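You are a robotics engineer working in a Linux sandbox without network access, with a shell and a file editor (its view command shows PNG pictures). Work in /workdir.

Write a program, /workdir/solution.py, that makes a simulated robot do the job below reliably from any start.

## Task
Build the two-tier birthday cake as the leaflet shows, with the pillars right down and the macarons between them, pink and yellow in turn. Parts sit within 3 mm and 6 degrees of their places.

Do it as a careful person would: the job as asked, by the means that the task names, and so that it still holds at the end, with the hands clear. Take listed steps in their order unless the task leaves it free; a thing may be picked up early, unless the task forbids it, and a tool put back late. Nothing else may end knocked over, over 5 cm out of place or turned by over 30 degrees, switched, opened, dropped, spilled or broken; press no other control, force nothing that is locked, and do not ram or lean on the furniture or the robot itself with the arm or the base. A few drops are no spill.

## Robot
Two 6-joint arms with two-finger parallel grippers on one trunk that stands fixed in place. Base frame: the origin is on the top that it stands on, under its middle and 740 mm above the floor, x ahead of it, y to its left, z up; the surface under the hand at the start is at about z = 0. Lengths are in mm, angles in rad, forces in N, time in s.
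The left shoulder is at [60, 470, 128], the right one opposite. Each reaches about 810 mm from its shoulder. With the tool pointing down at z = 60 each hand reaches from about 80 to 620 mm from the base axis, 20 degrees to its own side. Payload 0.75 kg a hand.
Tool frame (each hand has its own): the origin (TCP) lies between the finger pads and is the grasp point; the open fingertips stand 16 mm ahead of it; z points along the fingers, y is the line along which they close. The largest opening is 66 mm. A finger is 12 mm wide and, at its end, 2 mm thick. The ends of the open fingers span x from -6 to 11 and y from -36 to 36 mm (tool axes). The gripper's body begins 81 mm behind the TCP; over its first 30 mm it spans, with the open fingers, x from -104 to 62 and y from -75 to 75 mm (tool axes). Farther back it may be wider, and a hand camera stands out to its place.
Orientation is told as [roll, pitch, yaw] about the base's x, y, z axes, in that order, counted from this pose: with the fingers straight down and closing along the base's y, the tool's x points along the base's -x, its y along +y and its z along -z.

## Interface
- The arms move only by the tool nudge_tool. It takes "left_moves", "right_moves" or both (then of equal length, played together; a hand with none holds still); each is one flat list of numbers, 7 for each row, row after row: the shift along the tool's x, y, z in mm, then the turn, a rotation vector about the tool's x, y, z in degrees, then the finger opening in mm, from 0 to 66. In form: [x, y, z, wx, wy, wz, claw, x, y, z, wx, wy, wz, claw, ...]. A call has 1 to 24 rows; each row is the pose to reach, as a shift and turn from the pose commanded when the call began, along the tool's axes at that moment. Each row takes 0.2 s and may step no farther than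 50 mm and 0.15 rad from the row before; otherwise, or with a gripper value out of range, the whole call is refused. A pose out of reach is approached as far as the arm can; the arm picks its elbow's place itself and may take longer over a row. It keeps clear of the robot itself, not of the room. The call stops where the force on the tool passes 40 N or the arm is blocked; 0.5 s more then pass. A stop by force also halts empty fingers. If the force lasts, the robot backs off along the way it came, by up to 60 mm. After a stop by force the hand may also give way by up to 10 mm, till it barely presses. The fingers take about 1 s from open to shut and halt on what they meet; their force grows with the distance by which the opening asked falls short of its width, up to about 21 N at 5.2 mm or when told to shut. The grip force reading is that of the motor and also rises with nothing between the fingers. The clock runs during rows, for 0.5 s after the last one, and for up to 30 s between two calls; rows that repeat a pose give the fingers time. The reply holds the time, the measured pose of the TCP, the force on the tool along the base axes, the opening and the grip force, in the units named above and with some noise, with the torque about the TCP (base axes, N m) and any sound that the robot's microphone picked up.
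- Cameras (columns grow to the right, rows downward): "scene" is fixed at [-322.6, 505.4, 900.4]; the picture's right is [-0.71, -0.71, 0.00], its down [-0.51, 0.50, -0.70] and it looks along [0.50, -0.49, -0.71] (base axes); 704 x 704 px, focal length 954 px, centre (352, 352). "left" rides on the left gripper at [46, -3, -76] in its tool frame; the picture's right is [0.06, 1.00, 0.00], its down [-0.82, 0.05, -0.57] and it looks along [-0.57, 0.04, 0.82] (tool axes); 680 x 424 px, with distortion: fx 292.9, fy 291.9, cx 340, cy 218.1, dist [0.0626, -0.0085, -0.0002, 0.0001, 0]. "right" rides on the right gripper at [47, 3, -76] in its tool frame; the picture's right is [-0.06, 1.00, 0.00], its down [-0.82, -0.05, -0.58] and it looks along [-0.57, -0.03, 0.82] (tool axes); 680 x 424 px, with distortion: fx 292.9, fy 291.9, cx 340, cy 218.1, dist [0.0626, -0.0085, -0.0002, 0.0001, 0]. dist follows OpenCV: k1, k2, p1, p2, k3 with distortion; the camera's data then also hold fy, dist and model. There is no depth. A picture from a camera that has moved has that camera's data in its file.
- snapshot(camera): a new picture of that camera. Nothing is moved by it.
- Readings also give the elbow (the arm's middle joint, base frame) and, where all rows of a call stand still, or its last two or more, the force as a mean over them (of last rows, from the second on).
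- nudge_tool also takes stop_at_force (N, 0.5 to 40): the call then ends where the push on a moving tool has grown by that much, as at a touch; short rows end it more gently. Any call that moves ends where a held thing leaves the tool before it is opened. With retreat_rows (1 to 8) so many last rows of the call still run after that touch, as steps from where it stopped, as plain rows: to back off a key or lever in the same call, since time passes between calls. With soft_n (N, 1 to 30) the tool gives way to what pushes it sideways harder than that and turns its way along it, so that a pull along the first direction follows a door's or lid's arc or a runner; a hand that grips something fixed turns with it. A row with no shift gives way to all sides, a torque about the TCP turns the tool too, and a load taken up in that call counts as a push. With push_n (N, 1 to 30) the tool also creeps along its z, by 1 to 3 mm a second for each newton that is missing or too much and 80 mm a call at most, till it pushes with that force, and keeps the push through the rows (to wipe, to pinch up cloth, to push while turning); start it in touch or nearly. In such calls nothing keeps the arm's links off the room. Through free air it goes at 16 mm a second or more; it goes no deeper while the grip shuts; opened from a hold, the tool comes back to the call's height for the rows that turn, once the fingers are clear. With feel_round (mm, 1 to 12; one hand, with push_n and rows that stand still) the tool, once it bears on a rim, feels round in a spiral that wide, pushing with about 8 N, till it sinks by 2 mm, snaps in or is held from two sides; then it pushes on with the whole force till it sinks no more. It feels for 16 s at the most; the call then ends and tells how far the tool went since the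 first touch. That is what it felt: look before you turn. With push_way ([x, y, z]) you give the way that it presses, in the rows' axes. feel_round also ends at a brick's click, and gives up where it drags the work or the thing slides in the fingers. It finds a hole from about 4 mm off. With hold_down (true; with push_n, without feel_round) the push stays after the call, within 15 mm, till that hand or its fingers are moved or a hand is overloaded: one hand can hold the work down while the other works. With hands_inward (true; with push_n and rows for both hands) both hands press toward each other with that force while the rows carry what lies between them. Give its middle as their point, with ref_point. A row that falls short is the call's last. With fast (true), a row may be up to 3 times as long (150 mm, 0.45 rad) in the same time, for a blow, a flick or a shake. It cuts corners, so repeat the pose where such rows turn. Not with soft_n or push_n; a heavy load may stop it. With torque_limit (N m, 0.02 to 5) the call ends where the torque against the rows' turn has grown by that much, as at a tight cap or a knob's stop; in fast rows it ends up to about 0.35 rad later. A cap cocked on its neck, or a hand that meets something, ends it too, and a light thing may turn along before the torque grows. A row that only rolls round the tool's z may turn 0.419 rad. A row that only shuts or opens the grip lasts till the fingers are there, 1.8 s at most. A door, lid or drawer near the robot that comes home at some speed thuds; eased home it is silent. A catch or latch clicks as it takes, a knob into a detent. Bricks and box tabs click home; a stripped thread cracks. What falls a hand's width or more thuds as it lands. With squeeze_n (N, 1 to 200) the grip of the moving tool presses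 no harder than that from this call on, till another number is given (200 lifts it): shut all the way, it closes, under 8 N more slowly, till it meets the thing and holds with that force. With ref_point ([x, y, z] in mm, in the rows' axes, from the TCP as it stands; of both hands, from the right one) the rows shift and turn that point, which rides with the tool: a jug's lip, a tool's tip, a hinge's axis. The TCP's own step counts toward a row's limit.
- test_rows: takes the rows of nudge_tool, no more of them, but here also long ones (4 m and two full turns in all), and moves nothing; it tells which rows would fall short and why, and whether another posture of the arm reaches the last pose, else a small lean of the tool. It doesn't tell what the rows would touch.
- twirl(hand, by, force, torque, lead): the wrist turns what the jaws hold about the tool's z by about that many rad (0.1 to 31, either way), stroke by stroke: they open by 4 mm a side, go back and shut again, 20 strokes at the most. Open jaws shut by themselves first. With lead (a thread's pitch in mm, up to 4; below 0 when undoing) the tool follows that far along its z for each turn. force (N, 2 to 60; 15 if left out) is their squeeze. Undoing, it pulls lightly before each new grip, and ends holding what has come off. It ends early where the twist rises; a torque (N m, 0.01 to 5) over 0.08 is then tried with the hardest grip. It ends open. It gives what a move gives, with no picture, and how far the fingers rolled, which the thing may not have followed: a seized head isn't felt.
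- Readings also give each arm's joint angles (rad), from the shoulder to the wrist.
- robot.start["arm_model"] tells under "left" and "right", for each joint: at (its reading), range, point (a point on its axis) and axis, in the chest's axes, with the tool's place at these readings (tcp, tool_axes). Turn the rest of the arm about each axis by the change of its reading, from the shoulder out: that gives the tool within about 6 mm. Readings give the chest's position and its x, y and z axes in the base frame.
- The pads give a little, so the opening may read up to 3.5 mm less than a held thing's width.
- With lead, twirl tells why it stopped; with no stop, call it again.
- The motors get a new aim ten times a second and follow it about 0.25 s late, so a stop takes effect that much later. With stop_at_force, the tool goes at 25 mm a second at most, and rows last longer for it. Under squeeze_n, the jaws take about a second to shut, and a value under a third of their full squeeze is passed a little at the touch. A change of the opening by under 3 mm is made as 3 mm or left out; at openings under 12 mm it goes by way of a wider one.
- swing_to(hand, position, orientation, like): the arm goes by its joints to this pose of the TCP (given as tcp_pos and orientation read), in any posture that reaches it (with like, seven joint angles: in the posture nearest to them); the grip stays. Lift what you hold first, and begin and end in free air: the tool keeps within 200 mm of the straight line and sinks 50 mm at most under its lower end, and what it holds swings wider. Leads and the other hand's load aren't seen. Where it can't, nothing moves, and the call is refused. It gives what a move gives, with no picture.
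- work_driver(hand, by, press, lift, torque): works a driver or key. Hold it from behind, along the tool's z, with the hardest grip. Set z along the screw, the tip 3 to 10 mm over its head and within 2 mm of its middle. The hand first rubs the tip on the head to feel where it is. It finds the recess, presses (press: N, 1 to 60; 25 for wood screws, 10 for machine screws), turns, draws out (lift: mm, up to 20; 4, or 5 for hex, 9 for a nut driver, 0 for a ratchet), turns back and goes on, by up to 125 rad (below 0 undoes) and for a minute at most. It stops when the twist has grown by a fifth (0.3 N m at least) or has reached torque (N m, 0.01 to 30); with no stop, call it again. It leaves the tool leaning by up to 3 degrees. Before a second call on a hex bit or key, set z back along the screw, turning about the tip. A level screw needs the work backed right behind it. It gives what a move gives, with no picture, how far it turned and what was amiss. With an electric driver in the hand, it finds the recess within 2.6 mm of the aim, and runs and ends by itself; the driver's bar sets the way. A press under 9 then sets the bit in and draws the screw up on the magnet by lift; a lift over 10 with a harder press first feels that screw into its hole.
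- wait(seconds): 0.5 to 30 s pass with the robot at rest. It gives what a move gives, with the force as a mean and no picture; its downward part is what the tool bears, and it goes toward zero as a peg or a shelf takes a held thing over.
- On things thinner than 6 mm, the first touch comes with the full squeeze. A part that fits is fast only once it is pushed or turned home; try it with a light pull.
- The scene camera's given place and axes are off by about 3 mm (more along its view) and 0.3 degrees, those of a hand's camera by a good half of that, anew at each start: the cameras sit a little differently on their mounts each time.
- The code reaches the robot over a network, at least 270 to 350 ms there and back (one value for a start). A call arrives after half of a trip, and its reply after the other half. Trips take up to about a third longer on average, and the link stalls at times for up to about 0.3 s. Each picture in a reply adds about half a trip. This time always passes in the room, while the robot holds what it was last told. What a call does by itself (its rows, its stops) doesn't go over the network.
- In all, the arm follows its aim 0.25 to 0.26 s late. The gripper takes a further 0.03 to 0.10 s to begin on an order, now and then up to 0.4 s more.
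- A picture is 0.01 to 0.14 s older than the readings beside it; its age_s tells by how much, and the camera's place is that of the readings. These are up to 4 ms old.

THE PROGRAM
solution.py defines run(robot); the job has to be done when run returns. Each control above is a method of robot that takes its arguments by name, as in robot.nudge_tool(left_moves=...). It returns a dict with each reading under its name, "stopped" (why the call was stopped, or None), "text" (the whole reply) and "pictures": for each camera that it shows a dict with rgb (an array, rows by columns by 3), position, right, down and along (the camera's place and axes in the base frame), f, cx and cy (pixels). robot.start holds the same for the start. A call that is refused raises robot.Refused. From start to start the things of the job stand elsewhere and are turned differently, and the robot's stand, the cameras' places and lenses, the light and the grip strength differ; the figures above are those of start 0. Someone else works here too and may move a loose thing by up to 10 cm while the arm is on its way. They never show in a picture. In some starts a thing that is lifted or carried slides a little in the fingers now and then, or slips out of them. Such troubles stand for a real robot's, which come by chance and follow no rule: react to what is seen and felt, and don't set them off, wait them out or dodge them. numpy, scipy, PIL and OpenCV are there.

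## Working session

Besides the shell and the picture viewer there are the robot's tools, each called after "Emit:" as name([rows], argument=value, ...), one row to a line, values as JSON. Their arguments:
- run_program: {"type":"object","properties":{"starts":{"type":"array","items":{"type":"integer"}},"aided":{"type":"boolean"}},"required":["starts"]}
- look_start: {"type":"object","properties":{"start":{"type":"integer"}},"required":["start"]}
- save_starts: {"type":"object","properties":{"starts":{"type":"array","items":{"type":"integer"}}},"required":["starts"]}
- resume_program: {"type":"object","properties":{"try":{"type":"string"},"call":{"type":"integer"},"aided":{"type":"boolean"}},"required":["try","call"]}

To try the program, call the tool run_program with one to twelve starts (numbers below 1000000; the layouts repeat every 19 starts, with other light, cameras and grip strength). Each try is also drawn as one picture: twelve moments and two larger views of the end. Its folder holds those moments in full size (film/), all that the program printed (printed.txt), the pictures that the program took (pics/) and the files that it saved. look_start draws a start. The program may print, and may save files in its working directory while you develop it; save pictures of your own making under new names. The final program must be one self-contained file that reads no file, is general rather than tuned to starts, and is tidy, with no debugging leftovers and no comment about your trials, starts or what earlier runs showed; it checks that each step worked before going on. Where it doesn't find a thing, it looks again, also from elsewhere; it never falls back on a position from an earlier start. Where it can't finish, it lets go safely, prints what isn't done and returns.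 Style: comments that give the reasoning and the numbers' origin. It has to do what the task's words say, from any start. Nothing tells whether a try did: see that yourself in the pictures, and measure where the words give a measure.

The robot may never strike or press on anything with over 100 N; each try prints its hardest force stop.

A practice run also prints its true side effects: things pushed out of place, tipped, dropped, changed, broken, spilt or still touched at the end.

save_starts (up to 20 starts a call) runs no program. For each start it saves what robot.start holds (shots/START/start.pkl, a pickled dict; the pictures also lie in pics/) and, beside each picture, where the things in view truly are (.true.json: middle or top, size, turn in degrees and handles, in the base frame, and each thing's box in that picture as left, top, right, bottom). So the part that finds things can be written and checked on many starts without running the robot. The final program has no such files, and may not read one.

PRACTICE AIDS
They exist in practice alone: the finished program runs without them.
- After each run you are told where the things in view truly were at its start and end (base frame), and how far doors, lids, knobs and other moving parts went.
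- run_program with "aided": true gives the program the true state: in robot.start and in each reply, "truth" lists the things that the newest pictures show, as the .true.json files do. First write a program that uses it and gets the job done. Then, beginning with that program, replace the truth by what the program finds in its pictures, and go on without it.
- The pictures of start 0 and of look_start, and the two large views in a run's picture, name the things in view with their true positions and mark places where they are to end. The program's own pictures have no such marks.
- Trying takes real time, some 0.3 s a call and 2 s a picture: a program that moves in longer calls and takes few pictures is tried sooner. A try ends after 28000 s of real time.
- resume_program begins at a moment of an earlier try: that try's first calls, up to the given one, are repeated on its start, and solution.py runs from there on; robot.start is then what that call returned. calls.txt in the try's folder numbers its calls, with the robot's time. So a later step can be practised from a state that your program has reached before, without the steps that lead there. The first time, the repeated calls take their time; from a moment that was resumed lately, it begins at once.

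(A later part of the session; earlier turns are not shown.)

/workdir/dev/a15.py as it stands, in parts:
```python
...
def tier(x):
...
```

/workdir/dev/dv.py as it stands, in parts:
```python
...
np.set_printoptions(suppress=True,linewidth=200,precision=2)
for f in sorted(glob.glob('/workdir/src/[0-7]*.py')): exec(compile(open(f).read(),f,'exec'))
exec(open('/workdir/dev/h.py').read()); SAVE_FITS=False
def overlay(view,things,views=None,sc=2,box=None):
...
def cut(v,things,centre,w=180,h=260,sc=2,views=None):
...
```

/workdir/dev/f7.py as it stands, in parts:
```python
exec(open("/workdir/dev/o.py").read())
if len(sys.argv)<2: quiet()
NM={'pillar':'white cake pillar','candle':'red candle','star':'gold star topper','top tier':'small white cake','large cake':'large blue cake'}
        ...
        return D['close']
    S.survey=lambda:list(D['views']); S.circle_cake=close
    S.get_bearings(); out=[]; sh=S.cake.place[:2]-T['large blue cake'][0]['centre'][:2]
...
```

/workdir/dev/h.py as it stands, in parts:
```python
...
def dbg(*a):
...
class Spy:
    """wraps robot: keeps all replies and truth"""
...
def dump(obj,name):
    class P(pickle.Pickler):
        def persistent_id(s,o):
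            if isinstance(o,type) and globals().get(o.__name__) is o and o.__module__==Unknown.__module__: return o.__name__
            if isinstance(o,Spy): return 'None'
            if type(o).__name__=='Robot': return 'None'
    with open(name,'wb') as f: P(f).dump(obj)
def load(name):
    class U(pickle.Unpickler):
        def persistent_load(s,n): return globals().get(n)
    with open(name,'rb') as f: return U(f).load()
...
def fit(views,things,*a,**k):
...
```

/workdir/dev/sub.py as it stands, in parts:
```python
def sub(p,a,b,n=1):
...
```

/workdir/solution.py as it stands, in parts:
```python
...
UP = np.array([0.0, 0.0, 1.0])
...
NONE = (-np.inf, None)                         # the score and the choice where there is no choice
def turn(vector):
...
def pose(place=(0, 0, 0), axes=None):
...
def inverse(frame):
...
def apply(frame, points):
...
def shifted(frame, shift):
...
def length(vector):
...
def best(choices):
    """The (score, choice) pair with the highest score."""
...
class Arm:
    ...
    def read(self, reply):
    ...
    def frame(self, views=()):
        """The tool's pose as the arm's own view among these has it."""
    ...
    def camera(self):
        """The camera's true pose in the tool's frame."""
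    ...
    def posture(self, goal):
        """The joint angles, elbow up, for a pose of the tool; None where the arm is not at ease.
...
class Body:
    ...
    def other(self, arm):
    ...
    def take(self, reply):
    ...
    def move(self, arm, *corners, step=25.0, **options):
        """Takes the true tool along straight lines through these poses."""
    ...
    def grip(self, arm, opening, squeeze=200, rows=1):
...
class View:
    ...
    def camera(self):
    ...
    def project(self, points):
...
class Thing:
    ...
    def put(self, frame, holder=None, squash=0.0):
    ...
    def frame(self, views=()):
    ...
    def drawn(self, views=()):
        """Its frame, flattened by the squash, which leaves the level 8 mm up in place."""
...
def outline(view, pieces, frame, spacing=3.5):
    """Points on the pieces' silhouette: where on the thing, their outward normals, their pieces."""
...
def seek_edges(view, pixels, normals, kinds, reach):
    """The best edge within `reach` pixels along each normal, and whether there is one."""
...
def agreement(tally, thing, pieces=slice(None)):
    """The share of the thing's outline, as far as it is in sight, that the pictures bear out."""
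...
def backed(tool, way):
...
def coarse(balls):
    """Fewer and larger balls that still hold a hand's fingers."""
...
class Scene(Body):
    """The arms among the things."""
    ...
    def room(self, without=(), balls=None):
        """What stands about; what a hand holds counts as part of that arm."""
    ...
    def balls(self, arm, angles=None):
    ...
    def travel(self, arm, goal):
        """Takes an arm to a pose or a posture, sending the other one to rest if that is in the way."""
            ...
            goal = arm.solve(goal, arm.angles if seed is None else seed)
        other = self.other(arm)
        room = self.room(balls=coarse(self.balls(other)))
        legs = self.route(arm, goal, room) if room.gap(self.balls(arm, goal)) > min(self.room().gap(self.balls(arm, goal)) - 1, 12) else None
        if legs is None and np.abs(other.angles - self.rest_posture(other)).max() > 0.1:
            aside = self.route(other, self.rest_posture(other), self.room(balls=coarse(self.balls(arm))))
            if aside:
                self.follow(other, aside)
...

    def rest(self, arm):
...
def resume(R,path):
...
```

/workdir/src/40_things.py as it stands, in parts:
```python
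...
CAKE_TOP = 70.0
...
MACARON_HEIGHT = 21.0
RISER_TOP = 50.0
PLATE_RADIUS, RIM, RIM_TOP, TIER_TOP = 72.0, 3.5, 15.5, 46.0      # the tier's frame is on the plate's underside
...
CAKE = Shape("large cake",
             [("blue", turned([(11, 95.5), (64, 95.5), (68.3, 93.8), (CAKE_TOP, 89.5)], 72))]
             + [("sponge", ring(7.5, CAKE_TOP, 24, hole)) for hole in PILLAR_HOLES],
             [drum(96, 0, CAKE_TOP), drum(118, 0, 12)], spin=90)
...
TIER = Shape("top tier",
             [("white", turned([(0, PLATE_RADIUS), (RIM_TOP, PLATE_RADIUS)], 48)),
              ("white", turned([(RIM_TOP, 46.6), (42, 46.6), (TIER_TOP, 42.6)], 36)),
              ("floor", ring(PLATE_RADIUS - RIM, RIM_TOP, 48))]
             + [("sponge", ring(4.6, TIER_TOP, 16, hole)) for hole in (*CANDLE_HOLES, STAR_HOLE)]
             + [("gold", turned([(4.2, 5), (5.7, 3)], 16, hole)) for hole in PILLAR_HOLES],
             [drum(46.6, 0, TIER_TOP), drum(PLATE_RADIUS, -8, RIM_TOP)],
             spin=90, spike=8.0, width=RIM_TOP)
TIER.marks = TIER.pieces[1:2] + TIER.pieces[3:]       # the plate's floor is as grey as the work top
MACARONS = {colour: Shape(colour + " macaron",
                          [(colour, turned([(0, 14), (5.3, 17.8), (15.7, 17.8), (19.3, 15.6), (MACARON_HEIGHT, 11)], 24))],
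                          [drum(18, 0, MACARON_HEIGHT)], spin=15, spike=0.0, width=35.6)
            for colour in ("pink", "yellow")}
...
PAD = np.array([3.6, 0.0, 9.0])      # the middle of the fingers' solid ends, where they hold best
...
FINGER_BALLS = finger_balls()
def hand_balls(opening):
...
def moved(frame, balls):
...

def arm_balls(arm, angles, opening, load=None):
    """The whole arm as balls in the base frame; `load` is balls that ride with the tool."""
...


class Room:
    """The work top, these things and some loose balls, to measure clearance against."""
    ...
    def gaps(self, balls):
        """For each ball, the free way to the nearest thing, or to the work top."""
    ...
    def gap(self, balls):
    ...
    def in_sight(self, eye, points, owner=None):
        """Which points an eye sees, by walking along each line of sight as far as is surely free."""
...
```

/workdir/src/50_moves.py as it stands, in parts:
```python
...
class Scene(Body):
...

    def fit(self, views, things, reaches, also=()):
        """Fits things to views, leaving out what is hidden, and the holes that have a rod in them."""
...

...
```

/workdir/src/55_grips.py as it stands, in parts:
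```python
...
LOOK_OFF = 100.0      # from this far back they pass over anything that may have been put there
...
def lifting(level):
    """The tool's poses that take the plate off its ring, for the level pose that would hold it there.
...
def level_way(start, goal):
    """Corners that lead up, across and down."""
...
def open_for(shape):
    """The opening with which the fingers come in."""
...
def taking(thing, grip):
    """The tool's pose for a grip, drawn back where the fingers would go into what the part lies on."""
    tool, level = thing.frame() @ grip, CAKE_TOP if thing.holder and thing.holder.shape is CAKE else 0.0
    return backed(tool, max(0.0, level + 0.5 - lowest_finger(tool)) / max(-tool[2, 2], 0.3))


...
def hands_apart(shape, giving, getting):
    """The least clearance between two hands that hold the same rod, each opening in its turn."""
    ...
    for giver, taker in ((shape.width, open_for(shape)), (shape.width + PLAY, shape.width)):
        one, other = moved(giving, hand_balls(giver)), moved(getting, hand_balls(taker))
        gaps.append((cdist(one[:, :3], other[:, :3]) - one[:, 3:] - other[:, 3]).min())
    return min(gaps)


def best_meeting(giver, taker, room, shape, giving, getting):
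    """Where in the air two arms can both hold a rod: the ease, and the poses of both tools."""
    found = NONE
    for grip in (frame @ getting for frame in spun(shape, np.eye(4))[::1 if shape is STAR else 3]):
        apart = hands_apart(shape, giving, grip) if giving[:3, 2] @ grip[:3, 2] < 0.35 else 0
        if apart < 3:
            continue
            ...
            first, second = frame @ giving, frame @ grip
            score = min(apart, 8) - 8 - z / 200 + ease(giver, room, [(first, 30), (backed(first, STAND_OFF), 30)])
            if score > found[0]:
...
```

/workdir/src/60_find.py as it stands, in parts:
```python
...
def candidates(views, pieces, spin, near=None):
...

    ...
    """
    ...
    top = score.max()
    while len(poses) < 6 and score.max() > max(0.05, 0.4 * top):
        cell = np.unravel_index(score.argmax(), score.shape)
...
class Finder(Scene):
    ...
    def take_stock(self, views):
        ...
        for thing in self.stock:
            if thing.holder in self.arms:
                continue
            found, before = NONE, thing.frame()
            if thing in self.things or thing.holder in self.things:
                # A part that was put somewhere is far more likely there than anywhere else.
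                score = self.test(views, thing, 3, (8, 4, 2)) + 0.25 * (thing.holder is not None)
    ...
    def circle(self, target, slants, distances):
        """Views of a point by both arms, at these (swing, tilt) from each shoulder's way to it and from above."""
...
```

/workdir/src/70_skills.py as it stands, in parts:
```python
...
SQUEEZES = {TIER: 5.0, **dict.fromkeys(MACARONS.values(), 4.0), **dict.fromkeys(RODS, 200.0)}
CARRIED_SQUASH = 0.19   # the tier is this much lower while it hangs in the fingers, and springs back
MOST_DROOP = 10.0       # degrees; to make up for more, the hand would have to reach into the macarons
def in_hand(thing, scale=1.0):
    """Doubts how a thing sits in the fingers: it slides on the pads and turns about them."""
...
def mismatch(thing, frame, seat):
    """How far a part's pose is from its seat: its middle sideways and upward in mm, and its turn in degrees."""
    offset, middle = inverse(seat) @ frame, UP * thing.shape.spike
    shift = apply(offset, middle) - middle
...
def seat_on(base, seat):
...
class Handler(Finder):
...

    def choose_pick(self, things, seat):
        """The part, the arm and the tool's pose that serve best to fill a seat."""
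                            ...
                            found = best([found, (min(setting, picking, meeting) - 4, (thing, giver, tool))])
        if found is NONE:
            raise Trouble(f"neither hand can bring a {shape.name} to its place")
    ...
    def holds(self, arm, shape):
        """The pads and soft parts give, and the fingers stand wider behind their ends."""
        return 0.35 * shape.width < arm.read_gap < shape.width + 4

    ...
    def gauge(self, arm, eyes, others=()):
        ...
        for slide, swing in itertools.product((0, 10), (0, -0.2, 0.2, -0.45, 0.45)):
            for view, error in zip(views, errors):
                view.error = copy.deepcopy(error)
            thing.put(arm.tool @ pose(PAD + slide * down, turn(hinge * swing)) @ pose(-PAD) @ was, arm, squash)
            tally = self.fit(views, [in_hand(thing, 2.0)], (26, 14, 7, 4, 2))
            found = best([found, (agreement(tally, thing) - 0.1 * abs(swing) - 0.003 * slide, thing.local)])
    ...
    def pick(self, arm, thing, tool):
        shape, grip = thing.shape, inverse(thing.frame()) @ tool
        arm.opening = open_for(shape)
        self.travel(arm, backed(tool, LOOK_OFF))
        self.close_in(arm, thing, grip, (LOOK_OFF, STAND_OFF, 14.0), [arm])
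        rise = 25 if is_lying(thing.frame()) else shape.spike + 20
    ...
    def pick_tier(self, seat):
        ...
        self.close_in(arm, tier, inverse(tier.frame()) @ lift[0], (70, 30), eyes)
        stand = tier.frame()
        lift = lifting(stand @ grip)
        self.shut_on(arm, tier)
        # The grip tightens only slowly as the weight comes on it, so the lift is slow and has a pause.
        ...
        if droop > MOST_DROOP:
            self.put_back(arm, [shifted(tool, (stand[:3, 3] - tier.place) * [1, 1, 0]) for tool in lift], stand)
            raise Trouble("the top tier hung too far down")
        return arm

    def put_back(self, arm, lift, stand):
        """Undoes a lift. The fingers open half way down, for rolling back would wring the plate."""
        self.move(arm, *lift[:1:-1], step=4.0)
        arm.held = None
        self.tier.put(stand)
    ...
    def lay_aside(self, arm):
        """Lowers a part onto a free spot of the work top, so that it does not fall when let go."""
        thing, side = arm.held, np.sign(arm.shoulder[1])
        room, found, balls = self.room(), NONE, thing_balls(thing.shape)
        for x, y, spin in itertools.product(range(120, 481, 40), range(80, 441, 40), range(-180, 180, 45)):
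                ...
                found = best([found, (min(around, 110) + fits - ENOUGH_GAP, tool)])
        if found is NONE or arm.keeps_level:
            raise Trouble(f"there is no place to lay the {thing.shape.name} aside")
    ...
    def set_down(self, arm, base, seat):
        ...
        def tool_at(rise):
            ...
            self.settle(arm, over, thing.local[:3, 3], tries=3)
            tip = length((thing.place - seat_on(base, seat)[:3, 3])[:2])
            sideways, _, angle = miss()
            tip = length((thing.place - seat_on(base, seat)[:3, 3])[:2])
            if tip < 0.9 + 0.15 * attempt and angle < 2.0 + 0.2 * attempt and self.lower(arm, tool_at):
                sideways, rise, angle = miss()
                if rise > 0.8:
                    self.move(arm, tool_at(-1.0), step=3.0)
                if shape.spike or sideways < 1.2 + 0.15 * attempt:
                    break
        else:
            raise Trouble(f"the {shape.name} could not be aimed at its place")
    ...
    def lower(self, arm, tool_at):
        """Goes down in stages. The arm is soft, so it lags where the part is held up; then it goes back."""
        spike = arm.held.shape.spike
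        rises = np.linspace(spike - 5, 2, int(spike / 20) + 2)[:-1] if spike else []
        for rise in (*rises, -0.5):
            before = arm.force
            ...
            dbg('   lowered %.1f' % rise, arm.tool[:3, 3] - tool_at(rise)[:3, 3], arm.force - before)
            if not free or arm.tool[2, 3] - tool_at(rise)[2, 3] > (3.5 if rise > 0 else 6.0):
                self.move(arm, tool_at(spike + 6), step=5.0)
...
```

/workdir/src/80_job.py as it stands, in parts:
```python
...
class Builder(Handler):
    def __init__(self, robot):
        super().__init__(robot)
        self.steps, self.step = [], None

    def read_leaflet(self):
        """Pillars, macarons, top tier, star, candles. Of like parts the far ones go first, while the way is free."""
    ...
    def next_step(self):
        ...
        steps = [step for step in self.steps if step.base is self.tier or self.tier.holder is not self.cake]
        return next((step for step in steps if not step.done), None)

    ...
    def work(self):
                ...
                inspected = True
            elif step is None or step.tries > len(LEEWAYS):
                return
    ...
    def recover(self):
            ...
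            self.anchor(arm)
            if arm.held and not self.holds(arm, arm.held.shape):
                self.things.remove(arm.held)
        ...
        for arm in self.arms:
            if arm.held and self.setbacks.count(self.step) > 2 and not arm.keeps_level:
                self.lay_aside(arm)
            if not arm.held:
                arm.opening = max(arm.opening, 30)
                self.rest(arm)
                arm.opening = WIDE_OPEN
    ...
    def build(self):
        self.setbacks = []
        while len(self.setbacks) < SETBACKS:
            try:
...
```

```bash
cd /workdir && python3 - <<'E'
import sys,re; sys.path.insert(0,'/workdir/dev')
from sub import *
for f in ('50_moves','60_find','70_skills'):
    p='/workdir/src/%s.py'%f; s=open(p).read().replace('self.fit(','self.match(').replace('def fit(self','def match(self'); open(p,'w').write(s)
sub('src/55_grips.py','''    tool, level = thing.frame() @ grip, CAKE_TOP if thing.holder and thing.holder.shape is CAKE else 0.0
''','''    tool, level = thing.frame() @ grip, CAKE_TOP * (getattr(thing.holder, "shape", None) is CAKE)
''')
sub('src/40_things.py','spin=90, spike=8.0, width=RIM_TOP)','spin=90, spike=8.0, width=RIM_TOP, long=TIER_TOP)')
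sub('src/40_things.py','spin=15, spike=0.0, width=35.6)','spin=15, spike=0.0, width=35.6, long=MACARON_HEIGHT)')
sub('src/70_skills.py','inverse(seat) @ frame, UP * thing.shape.spike','inverse(seat) @ frame, UP * thing.shape.long / 2')
sub('src/70_skills.py','''            tip = length((thing.place - seat_on(base, seat)[:3, 3])[:2])
            sideways, _, angle = miss()
''','''            angle = miss()[2]
''')
sub('src/70_skills.py','''                sideways, rise, angle = miss()
                if rise > 0.8:
                    self.move(arm, tool_at(-1.0), step=3.0)
                if shape.spike or sideways < 1.2 + 0.15 * attempt:
                    break
''','''                sideways, rise, _ = miss()
                if rise > (2.0 if shape is TIER else 0.8):
                    self.move(arm, tool_at(-1.0), step=3.0)
                    sideways, rise, _ = miss()
                if rise < 2.5 and (shape.spike or sideways < 1.2 + 0.15 * attempt):
                    break
''')
sub('src/70_skills.py','''        spike = arm.held.shape.spike
        rises = np.linspace(spike - 5, 2, int(spike / 20) + 2)[:-1] if spike else []
        for rise in (*rises, -0.5):''','''        spike = arm.held.shape.spike
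        rises = np.linspace(spike - 5, 2, int(spike / 20) + 2)[:-1] if spike else []
        for rise in (*rises, 0.5 if arm.keeps_level else -0.5):''')
sub('src/70_skills.py','(3.5 if rise > 0 else 6.0)','(3.5 if rise > 1 else 6.0)')
cut('src/70_skills.py','''        found = NONE
        for slide, swing in''','''        for view, error in zip(views, errors):
            view.error = error''','''        found, wide = NONE, (26, 14, 7, 4, 2)
        for reaches, slide, swing in [((8, 4, 2), 0, 0), *itertools.product([wide], (0, 10), (0, -0.2, 0.2, -0.45, 0.45))]:
            for view, error in zip(views, errors):
                view.error = copy.deepcopy(error)
            thing.put(arm.tool @ pose(PAD + slide * down, turn(hinge * swing)) @ pose(-PAD) @ was, arm, squash)
            score = agreement(self.match(views, [in_hand(thing, 1 + (reaches is wide))], reaches), thing)
            found = best([found, (score - 0.02 * (reaches is wide) - 0.1 * abs(swing) - 0.003 * slide, thing.local)])
            if found[0] > 0.6 and reaches is wide:
                break
''')
sub('src/70_skills.py','''        arm.opening = open_for(shape)
        self.travel(arm, backed(tool, LOOK_OFF))
''','''        other = self.other(arm)
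        if self.room(balls=coarse(self.balls(other))).gap(arm_balls(arm, arm.posture(tool), 40)[len(FINGER_BALLS) * 2:]) < 30:
            self.rest(other)
        arm.opening = open_for(shape)
        self.travel(arm, backed(tool, LOOK_OFF))
''')
sub('src/70_skills.py','''        other = self.other(arm)
        if self.room(balls=coarse(self.balls(other))).gap(arm_balls(arm, arm.posture(tool), 40)[len(FINGER_BALLS) * 2:]) < 30:
            self.rest(other)
''','''        other = self.other(arm)
        if apart(moved(tool, hand_balls(40)), self.balls(other)) < 60:
            self.rest(other)
''')
sub('src/55_grips.py','''        one, other = moved(giving, hand_balls(giver)), moved(getting, hand_balls(taker))
        gaps.append((cdist(one[:, :3], other[:, :3]) - one[:, 3:] - other[:, 3]).min())
''','''        gaps.append(apart(moved(giving, hand_balls(giver)), moved(getting, hand_balls(taker))))
''')
sub('src/55_grips.py','''        apart = hands_apart(shape, giving, grip) if giving[:3, 2] @ grip[:3, 2] < 0.35 else 0
        if apart < 3:''','''        gap = hands_apart(shape, giving, grip) if giving[:3, 2] @ grip[:3, 2] < 0.35 else 0
        if gap < 3:''')
sub('src/55_grips.py','score = min(apart, 8) - 8','score = min(gap, 8) - 8')
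sub('src/40_things.py','def arm_balls(','''def apart(one, other):
    """The clearance between two sets of balls."""
    return (cdist(one[:, :3], other[:, :3]) - one[:, 3:] - other[:, 3]).min()


def arm_balls(''')
# tier put-back
sub('src/70_skills.py','''        stand = tier.frame()
        lift = lifting(stand @ grip)
''','''        self.lift = lift = lifting(tier.frame() @ grip)
''')
sub('src/70_skills.py','''            self.put_back(arm, [shifted(tool, (stand[:3, 3] - tier.place) * [1, 1, 0]) for tool in lift], stand)
''','''            self.put_back(arm)
''')
cut('src/70_skills.py','    def put_back(','        arm.held = None','''    def put_back(self, arm):
        """Undoes the tier's lift. The fingers open half way down, for rolling back would wring the plate."""
        stand = shifted(self.riser.frame(), UP * RISER_TOP)
        lift = [shifted(tool, (stand - self.lift[-1] @ self.tier.local)[:3, 3] * [1, 1, 0]) for tool in self.lift]
        self.move(arm, *level_way(arm.tool, lift[-1]), step=10.0)
        self.move(arm, *lift[-2:1:-1], step=4.0)
''')
sub('src/70_skills.py','''        thing, side = arm.held, np.sign(arm.shoulder[1])
''','''        if arm.keeps_level:
            return self.put_back(arm)
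        thing, side = arm.held, np.sign(arm.shoulder[1])
''')
sub('src/70_skills.py','if found is NONE or arm.keeps_level:','if found is NONE:')
sub('src/70_skills.py','''    def choose_pick(self''','''    lift = None       # the tool's poses with which the tier was last lifted

    def choose_pick(self''')
sub('src/60_find.py','''            if thing.holder in self.arms:
                continue
            found, before = NONE, thing.frame()
            if thing in self.things or thing.holder in self.things:
''','''            if thing.holder is not None and thing.holder not in self.things:
                continue        # it is in a hand, or will be found with its holder
            found, before = NONE, thing.frame()
            if thing in self.things or thing.holder:
''')
sub('src/80_job.py','''            if arm.held and not self.holds(arm, arm.held.shape):''','''            if arm.held and arm.read_gap < LEAST_GAP * arm.held.shape.width:''')
sub('src/70_skills.py','''        """The pads and soft parts give, and the fingers stand wider behind their ends."""
        return 0.35 * shape.width''','''        return LEAST_GAP * shape.width''')
sub('src/70_skills.py','CARRIED_SQUASH = ','''LEAST_GAP = 0.35        # of a held part's width; pads and soft parts give, and the opening is read at the tips
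CARRIED_SQUASH = ''')
sub('src/80_job.py','''            if arm.held and self.setbacks.count(self.step) > 2 and not arm.keeps_level:
                self.lay_aside(arm)
            if not arm.held:
                arm.opening = max(arm.opening, 30)
''','''            if arm.held and self.setbacks.count(self.step) > 2:
                self.lay_aside(arm)
            if not arm.held:
''')
sub('src/80_job.py','''        return next((step for step in steps if not step.done), None)''','''        return next((step for step in steps if not step.done and step.tries <= len(LEEWAYS)), None)''')
sub('src/80_job.py','elif step is None or step.tries > len(LEEWAYS):','elif step is None:')
sub('src/80_job.py','''        self.steps, self.step = [], None
''','''        self.steps, self.step = [], None
        self.setbacks = []       # the step at which each of them came
''')
sub('src/80_job.py','''        self.setbacks = []
        while len''','''        while len''')
# harness
sub('dev/h.py','''            if isinstance(o,Spy): return 'None'
''','''            if isinstance(o,Spy): return 'None'
            if isinstance(o,Shape) and SHAPES.get(o.name) is o: return 'shape:'+o.name
''')
sub('dev/h.py','def persistent_load(s,n): return globals().get(n)','def persistent_load(s,n): return SHAPES[n[6:]] if n.startswith("shape:") else globals().get(n)')
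cut('dev/h.py','LOG=[]',None,'''SHAPES={s.name:s for s in [*globals().values(),*MACARONS.values()] if isinstance(s,Shape)}
LOG=[]
_fit=fit
_measure=Scene.measure
def _logged(S,views,things,*a,**k):
    ta=_measure(S,views,things,*a,**k)
    try:
        ims=[]; room=Room(list(dict.fromkeys(S.things+things)))
        for v in views if SAVE_FITS else []:
            im=np.clip(v.rgb,0,255).astype(np.uint8)[...,::-1].copy(); im=cv2.resize(im,None,fx=1.5,fy=1.5,interpolation=cv2.INTER_CUBIC)
            for t in things:
                fr=t.drawn(views); pts,nr,num=outline(v,t.pieces,fr)
                if len(pts): ok=room.in_sight(v.camera[:3,3],apply(fr,pts),t); pts,nr,num=pts[ok],nr[ok],num[ok]
                if not len(pts): continue
                px=v.project(apply(fr,pts)); e,g=seek_edges(v,px,nr,np.array([t.pieces[n][0] for n in num]),2)
                for p,q,ok in zip(px,e,g): cv2.circle(im,tuple(int(u) for u in np.round((p+.5)*1.5-.5)),1,(0,255,0) if ok and np.linalg.norm(p-q)<1.3 else (0,0,255),-1)
            cs,_=cv2.findContours(cv2.resize(v.blocked,im.shape[1::-1],interpolation=cv2.INTER_NEAREST),cv2.RETR_LIST,cv2.CHAIN_APPROX_SIMPLE); cv2.drawContours(im,cs,-1,(255,255,0),1)
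            ims.append(im)
        if ims:
            LOG.append(0); cv2.imwrite('fit%03d.jpg'%len(LOG),np.hstack(ims),[1,80]); dbg('      fit%03d'%len(LOG),' '.join('%s %.2f'%(t.shape.name,agreement(ta,t)) for t in things))
    except Exception: dbg(traceback.format_exc())
    return ta
Scene.measure=_logged
SAVE_FITS=True
T0=time.time()
def keep(S):
    dump(S,'st%03d.pkl'%S.robot.n); return 'real %.0f cpu %.0f'%(time.time()-T0,time.process_time())
''')
E
cat > dev/full.py <<'E'
def run(robot):
    R=Spy(robot); S=Builder(R)
    try: S.build(); S.leave()
    except Exception: dbg(traceback.format_exc()); print(traceback.format_exc()[-500:])
    dbg('END call',R.n,'t',R.t,keep(S))
E
cat > dev/res.py <<'E'
def run(robot):
    R=Spy(robot); path,mode=open('/workdir/dev/resume.txt').read().split()[:2]; S=load(path); S.robot=R; S.take(robot.start) if 'left_tcp_pos' in robot.start else None
    try:
        if mode=='work':
            try: S.work()
            except Trouble as t: dbg('!!! SETBACK',t); S.setbacks.append(S.step); S.build()
        else: S.build()
        S.leave()
    except Exception: dbg(traceback.format_exc()); print(traceback.format_exc()[-500:])
    dbg('END call',R.n,'t',R.t,keep(S))
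E
cat > build.sh <<'E'
#!/bin/sh
# build.sh            -> final solution.py from src (dbg lines stripped)
# build.sh dev/x.py   -> src + dev harness + experiment
cd /workdir
if [ -z "$1" ]; then cat src/*.py | grep -v '^ *dbg(' > solution.py; else cat src/*.py dev/h.py "$@" > solution.py; fi
python3 -c "import ast;ast.parse(open('/workdir/solution.py').read())" && wc -l solution.py
E
sed -i "s#src/\[0-7\]\*.py#src/*.py#" dev/dv.py; ./build.sh dev/full.py; python3 -m pyflakes solution.py 2>&1 | head; df -h /workdir | tail -1; du -sh runs; ls runs/022_start3 | grep -v "^fit"; du -sh runs/022_start3/*/ ; ls runs/022_start3/pics | wc -l
sed -i 's/S.circle_cake=close/S.circle=lambda *a:close()/' dev/f7.py; cd dev; (python3 f7.py 21 | tail -1 &) ; python3 f7.py 19 | grep -v cand | head -50
```

```text
2122 solution.py
python3.13: No module named pyflakes
/dev/vda        252G  3.6G   78G   5% /
1.8G	runs
calls.txt
dbg.txt
fail.pkl
film
film.png
pics
printed.txt
solution.py
st08.pkl
st09.pkl
st10.pkl
2.4M	runs/022_start3/film/
11M	runs/022_start3/pics/
62
      test large cake [278.43 -44.95  -0.  ] 0 [0.82]
      test leaflet [ 471.44 -134.66   -0.  ] -3 [0.7]
      test leaflet [ 499.28 -138.5    -0.  ] -180 [0.23]
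      test leaflet [ 471.19 -153.42    0.  ] -2 [0.52]
      test leaflet [ 496.79 -170.36   -0.  ] 180 [0.25]
      test leaflet [ 468.57 -188.08    0.  ] -2 [0.39]
      test leaflet [ 496.97 -186.52   -0.  ] -180 [0.21]
      test top tier [ 308.76 -276.99   50.  ] -17 [0.83]
      test pillar block [ 65.9  169.07   0.  ] 56 [0.66 0.46 0.48 0.59 0.53]
      test pillar block [ 90.62 208.35   0.  ] 56 [0.57 0.47 0.52 0.5  0.  ]
      test pillar block [ 67.23 174.82   0.  ] 54 [0.67 0.59 0.53 0.66 0.73]
      test pillar block [ 48.46 168.83  -0.  ] 78 [0.03 0.31 0.11 0.22 0.2 ]
      test pillar block [ 80.85 185.11   0.  ] 63 [0.21 0.24 0.21 0.14 0.5 ]
      test pillar block [ 40.43 130.     0.  ] 56 [0.45 0.   0.45 0.43 0.35]
      test pillar [ 28.96 117.75   4.  ] 54 [0.53]
      test pillar [ 53.7 154.9   4. ] 54 [0.73]
      test pillar [ 79.7  192.71   4.  ] 54 [0.68]
      test pillar [107.11 229.36   4.  ] 54 [0.71]
      test star [216.2  352.16   8.  ] 179 [0.79]
      test pink macaron [  80.   -105.74    0.  ] 0 [0.89]
      test yellow macaron [ 215.38 -203.18   -0.  ] -0 [0.92]
      test pink macaron [ 270.91 -483.01   -0.  ] 0 [0.76]
      test yellow macaron [ 223.43 -385.47   -0.  ] 0 [0.9]
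      test large cake [266.25 -47.87  -0.01] -0 [0.9]
      test leaflet [ 465.87 -138.19   -0.  ] -3 [0.79]
      test top tier [ 297.56 -275.98   50.  ] -16 [0.83]
      test pillar block [ 59.07 174.86   0.  ] 54 [0.88 0.8  0.79 0.79 0.83]
      test pillar [ 18.99 119.9    4.  ] 54 [0.79]
      test pillar [ 45.32 156.1    4.  ] 54 [0.72]
      test pillar [ 72.2  192.67   4.  ] 54 [0.8]
      test pillar [ 98.39 229.59   4.  ] 54 [0.81]
      test star [211.39 349.42   8.  ] -2 [0.81]
      test pink macaron [  66.68 -107.33   -0.  ] 0 [0.83]
      test yellow macaron [ 203.44 -206.77    0.  ] 0 [0.87]
      test pink macaron [ 258.64 -480.49    0.  ] 0 [0.84]
      test yellow macaron [ 212.18 -388.06   -0.  ] 0 [0.86]
19 33s shift [ 1.25 -1.87] lar[0 0]-0d leaflet [ 466. -138.] top[-3  0]-0d can[1 0]-0d pil[1 2]-1d sta[2 2]-0d pin[-2  2] yel[-2  0] pin[-4 -1] yel[-3  0]
```

```bash
cd /workdir/dev && cat > lint.py <<'E'
import ast,builtins,symtable,sys,re
src=open('/workdir/solution.py').read(); top=symtable.symtable(src,'s','exec')
G={s.get_name() for s in top.get_symbols() if s.is_assigned() or s.is_imported() or s.is_namespace()}|set(dir(builtins))
def walk(t):
    for s in t.get_symbols():
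        if s.is_global() and s.is_referenced() and s.get_name() not in G: print('undefined',s.get_name(),'in',t.get_name())
    for c in t.get_children(): walk(c)
walk(top)
for n in sorted(G-set(dir(builtins))):
    if len(re.findall(r'\b'+n+r'\b',src))<2 and n!='run': print('unused',n)
T=ast.parse(src); defs={n.name for n in ast.walk(T) if isinstance(n,ast.FunctionDef)}
stored={n.attr for n in ast.walk(T) if isinstance(n,ast.Attribute) and isinstance(n.ctx,ast.Store)}
for n in ast.walk(T):
    if isinstance(n,ast.Attribute) and isinstance(n.value,ast.Name) and n.value.id=='self' and n.attr not in defs|stored: print('attr?',n.attr,n.lineno)
for d in defs:
    if len(re.findall(r'\b'+d+r'\b',src))<2 and not d.startswith('__') and d!='run': print('unused def',d)
E
python3 lint.py; sed -i 's/if len(sys.argv)<2: quiet()/if len(sys.argv)!=2: quiet()/' f7.py; (python3 f7.py 21 23 24 25 28 > /tmp/a.txt &); python3 f7.py 29 30 33 34 36 37; cat /tmp/a.txt
```

```text
unused _fit
unused rep
unused table_gain
unused def on_level
unused def rep
unused def persistent_load
unused def table_gain
unused def persistent_id
29 43s shift [-3.6   0.99] lar[0 0]0d leaflet [559. -41.] top[-2  0]0d can[-2  0]-0d pil[-2 -1]0d sta[-2  0]0d pin[-1  0] yel[-1  0] pin[-2 -1] yel[-1 -1]
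30 37s shift [10.88 -6.56] lar[0 0]-1d leaflet [501. -92.] top[-7  0]-1d pil[4 2]-1d sta[3 4]-1d pin[-10   0] yel[-5  1] pin[-4  3] yel[-6  2]
33 41s shift [1.56 3.86] lar[0 0]1d leaflet [392.  33.] top[5 0]2d can[-5  1]1d pil[-5 -1]1d sta[-5  4]1d pin[ 1 -4] yel[ 3 -1] pin[ 4 -2] yel[ 4 -3]
34 37s shift [ 6.63 -0.92] lar[0 0]-0d leaflet [527.   2.] top[-2  0]-0d can[-1  1]-0d pil[-1  0]-0d sta[-2  2]0d pin[-2  0] yel[-2  0] pin[-2 -1] yel[-1  0]
36 34s shift [8.14 0.15] lar[0 0]0d leaflet [572.  33.] top[1 0]1d can[-2  0]0d pil[-3  0]0d sta[-3  1]-0d pin[ 0 -1] yel[ 0 -1] pin[ 1 -2] yel[ 1 -2]
37 45s shift [ 6.93 -0.02] lar[0 0]1d leaflet [410.  97.] top[1 0]0d can[-2  2]0d pil[-3  1]0d sta[-4  1]-0d pin[ 3 -1] yel[ 1 -2] pin[ 0 -1] yel[ 0 -2]
21 40s shift [1.28 0.18] lar[0 0]-0d leaflet [577. -26.] top[-2  0]0d can[-1  0]-0d pil[0 0]-0d sta[1 0]-1d pin[-1  0] yel[-2 -1] pin[-3  0] yel[-2  0]
23 42s shift [-1.14 -1.57] lar[0 0]-0d leaflet [534.   9.] top[-4  0]-0d pil[2 1]-1d sta[4 3]-0d pin[-4 -3] yel[-3  2] pin[-2  2] yel[-4  0]
24 33s shift [-2.   -1.82] lar[0 0]-0d leaflet [452. -54.] top[-2  0]-1d can[1 1]-0d pil[1 1]0d sta[1 0]0d pin[-1  0] yel[  50 -209] pin[-2  0] yel[-1 -1]
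25 38s shift [4.56 4.62] lar[0 0]1d leaflet [536.  27.] top[ 2 -1]1d can[-4  1]1d pil[-4  0]1d sta[-4 -1]1d pin[ 1 -3] yel[ 2 -2] pin[ 4 -3] yel[ 2 -4]
28 32s shift [ 3.77 -0.77] lar[0 0]0d leaflet [548. 151.] top[-1  0]0d can[-1  1]0d pil[-2  0]0d sta[1 1]0d pin[0 0] yel[-1 -1] pin[-1  0] yel[-1  0]
```

```bash
cd /workdir; ls; wc -l src/* dev/full.py dev/h.py
```

```text
build.sh
dev
pics
runs
shots
solution.py
src
start0
tab.py
v
v_list.txt
   115 src/10_geo.py
   305 src/20_arm.py
   338 src/30_vision.py
   231 src/40_things.py
   156 src/50_moves.py
   199 src/55_grips.py
   221 src/60_find.py
   334 src/70_skills.py
   145 src/80_job.py
     5 dev/full.py
    73 dev/h.py
  2122 total
```

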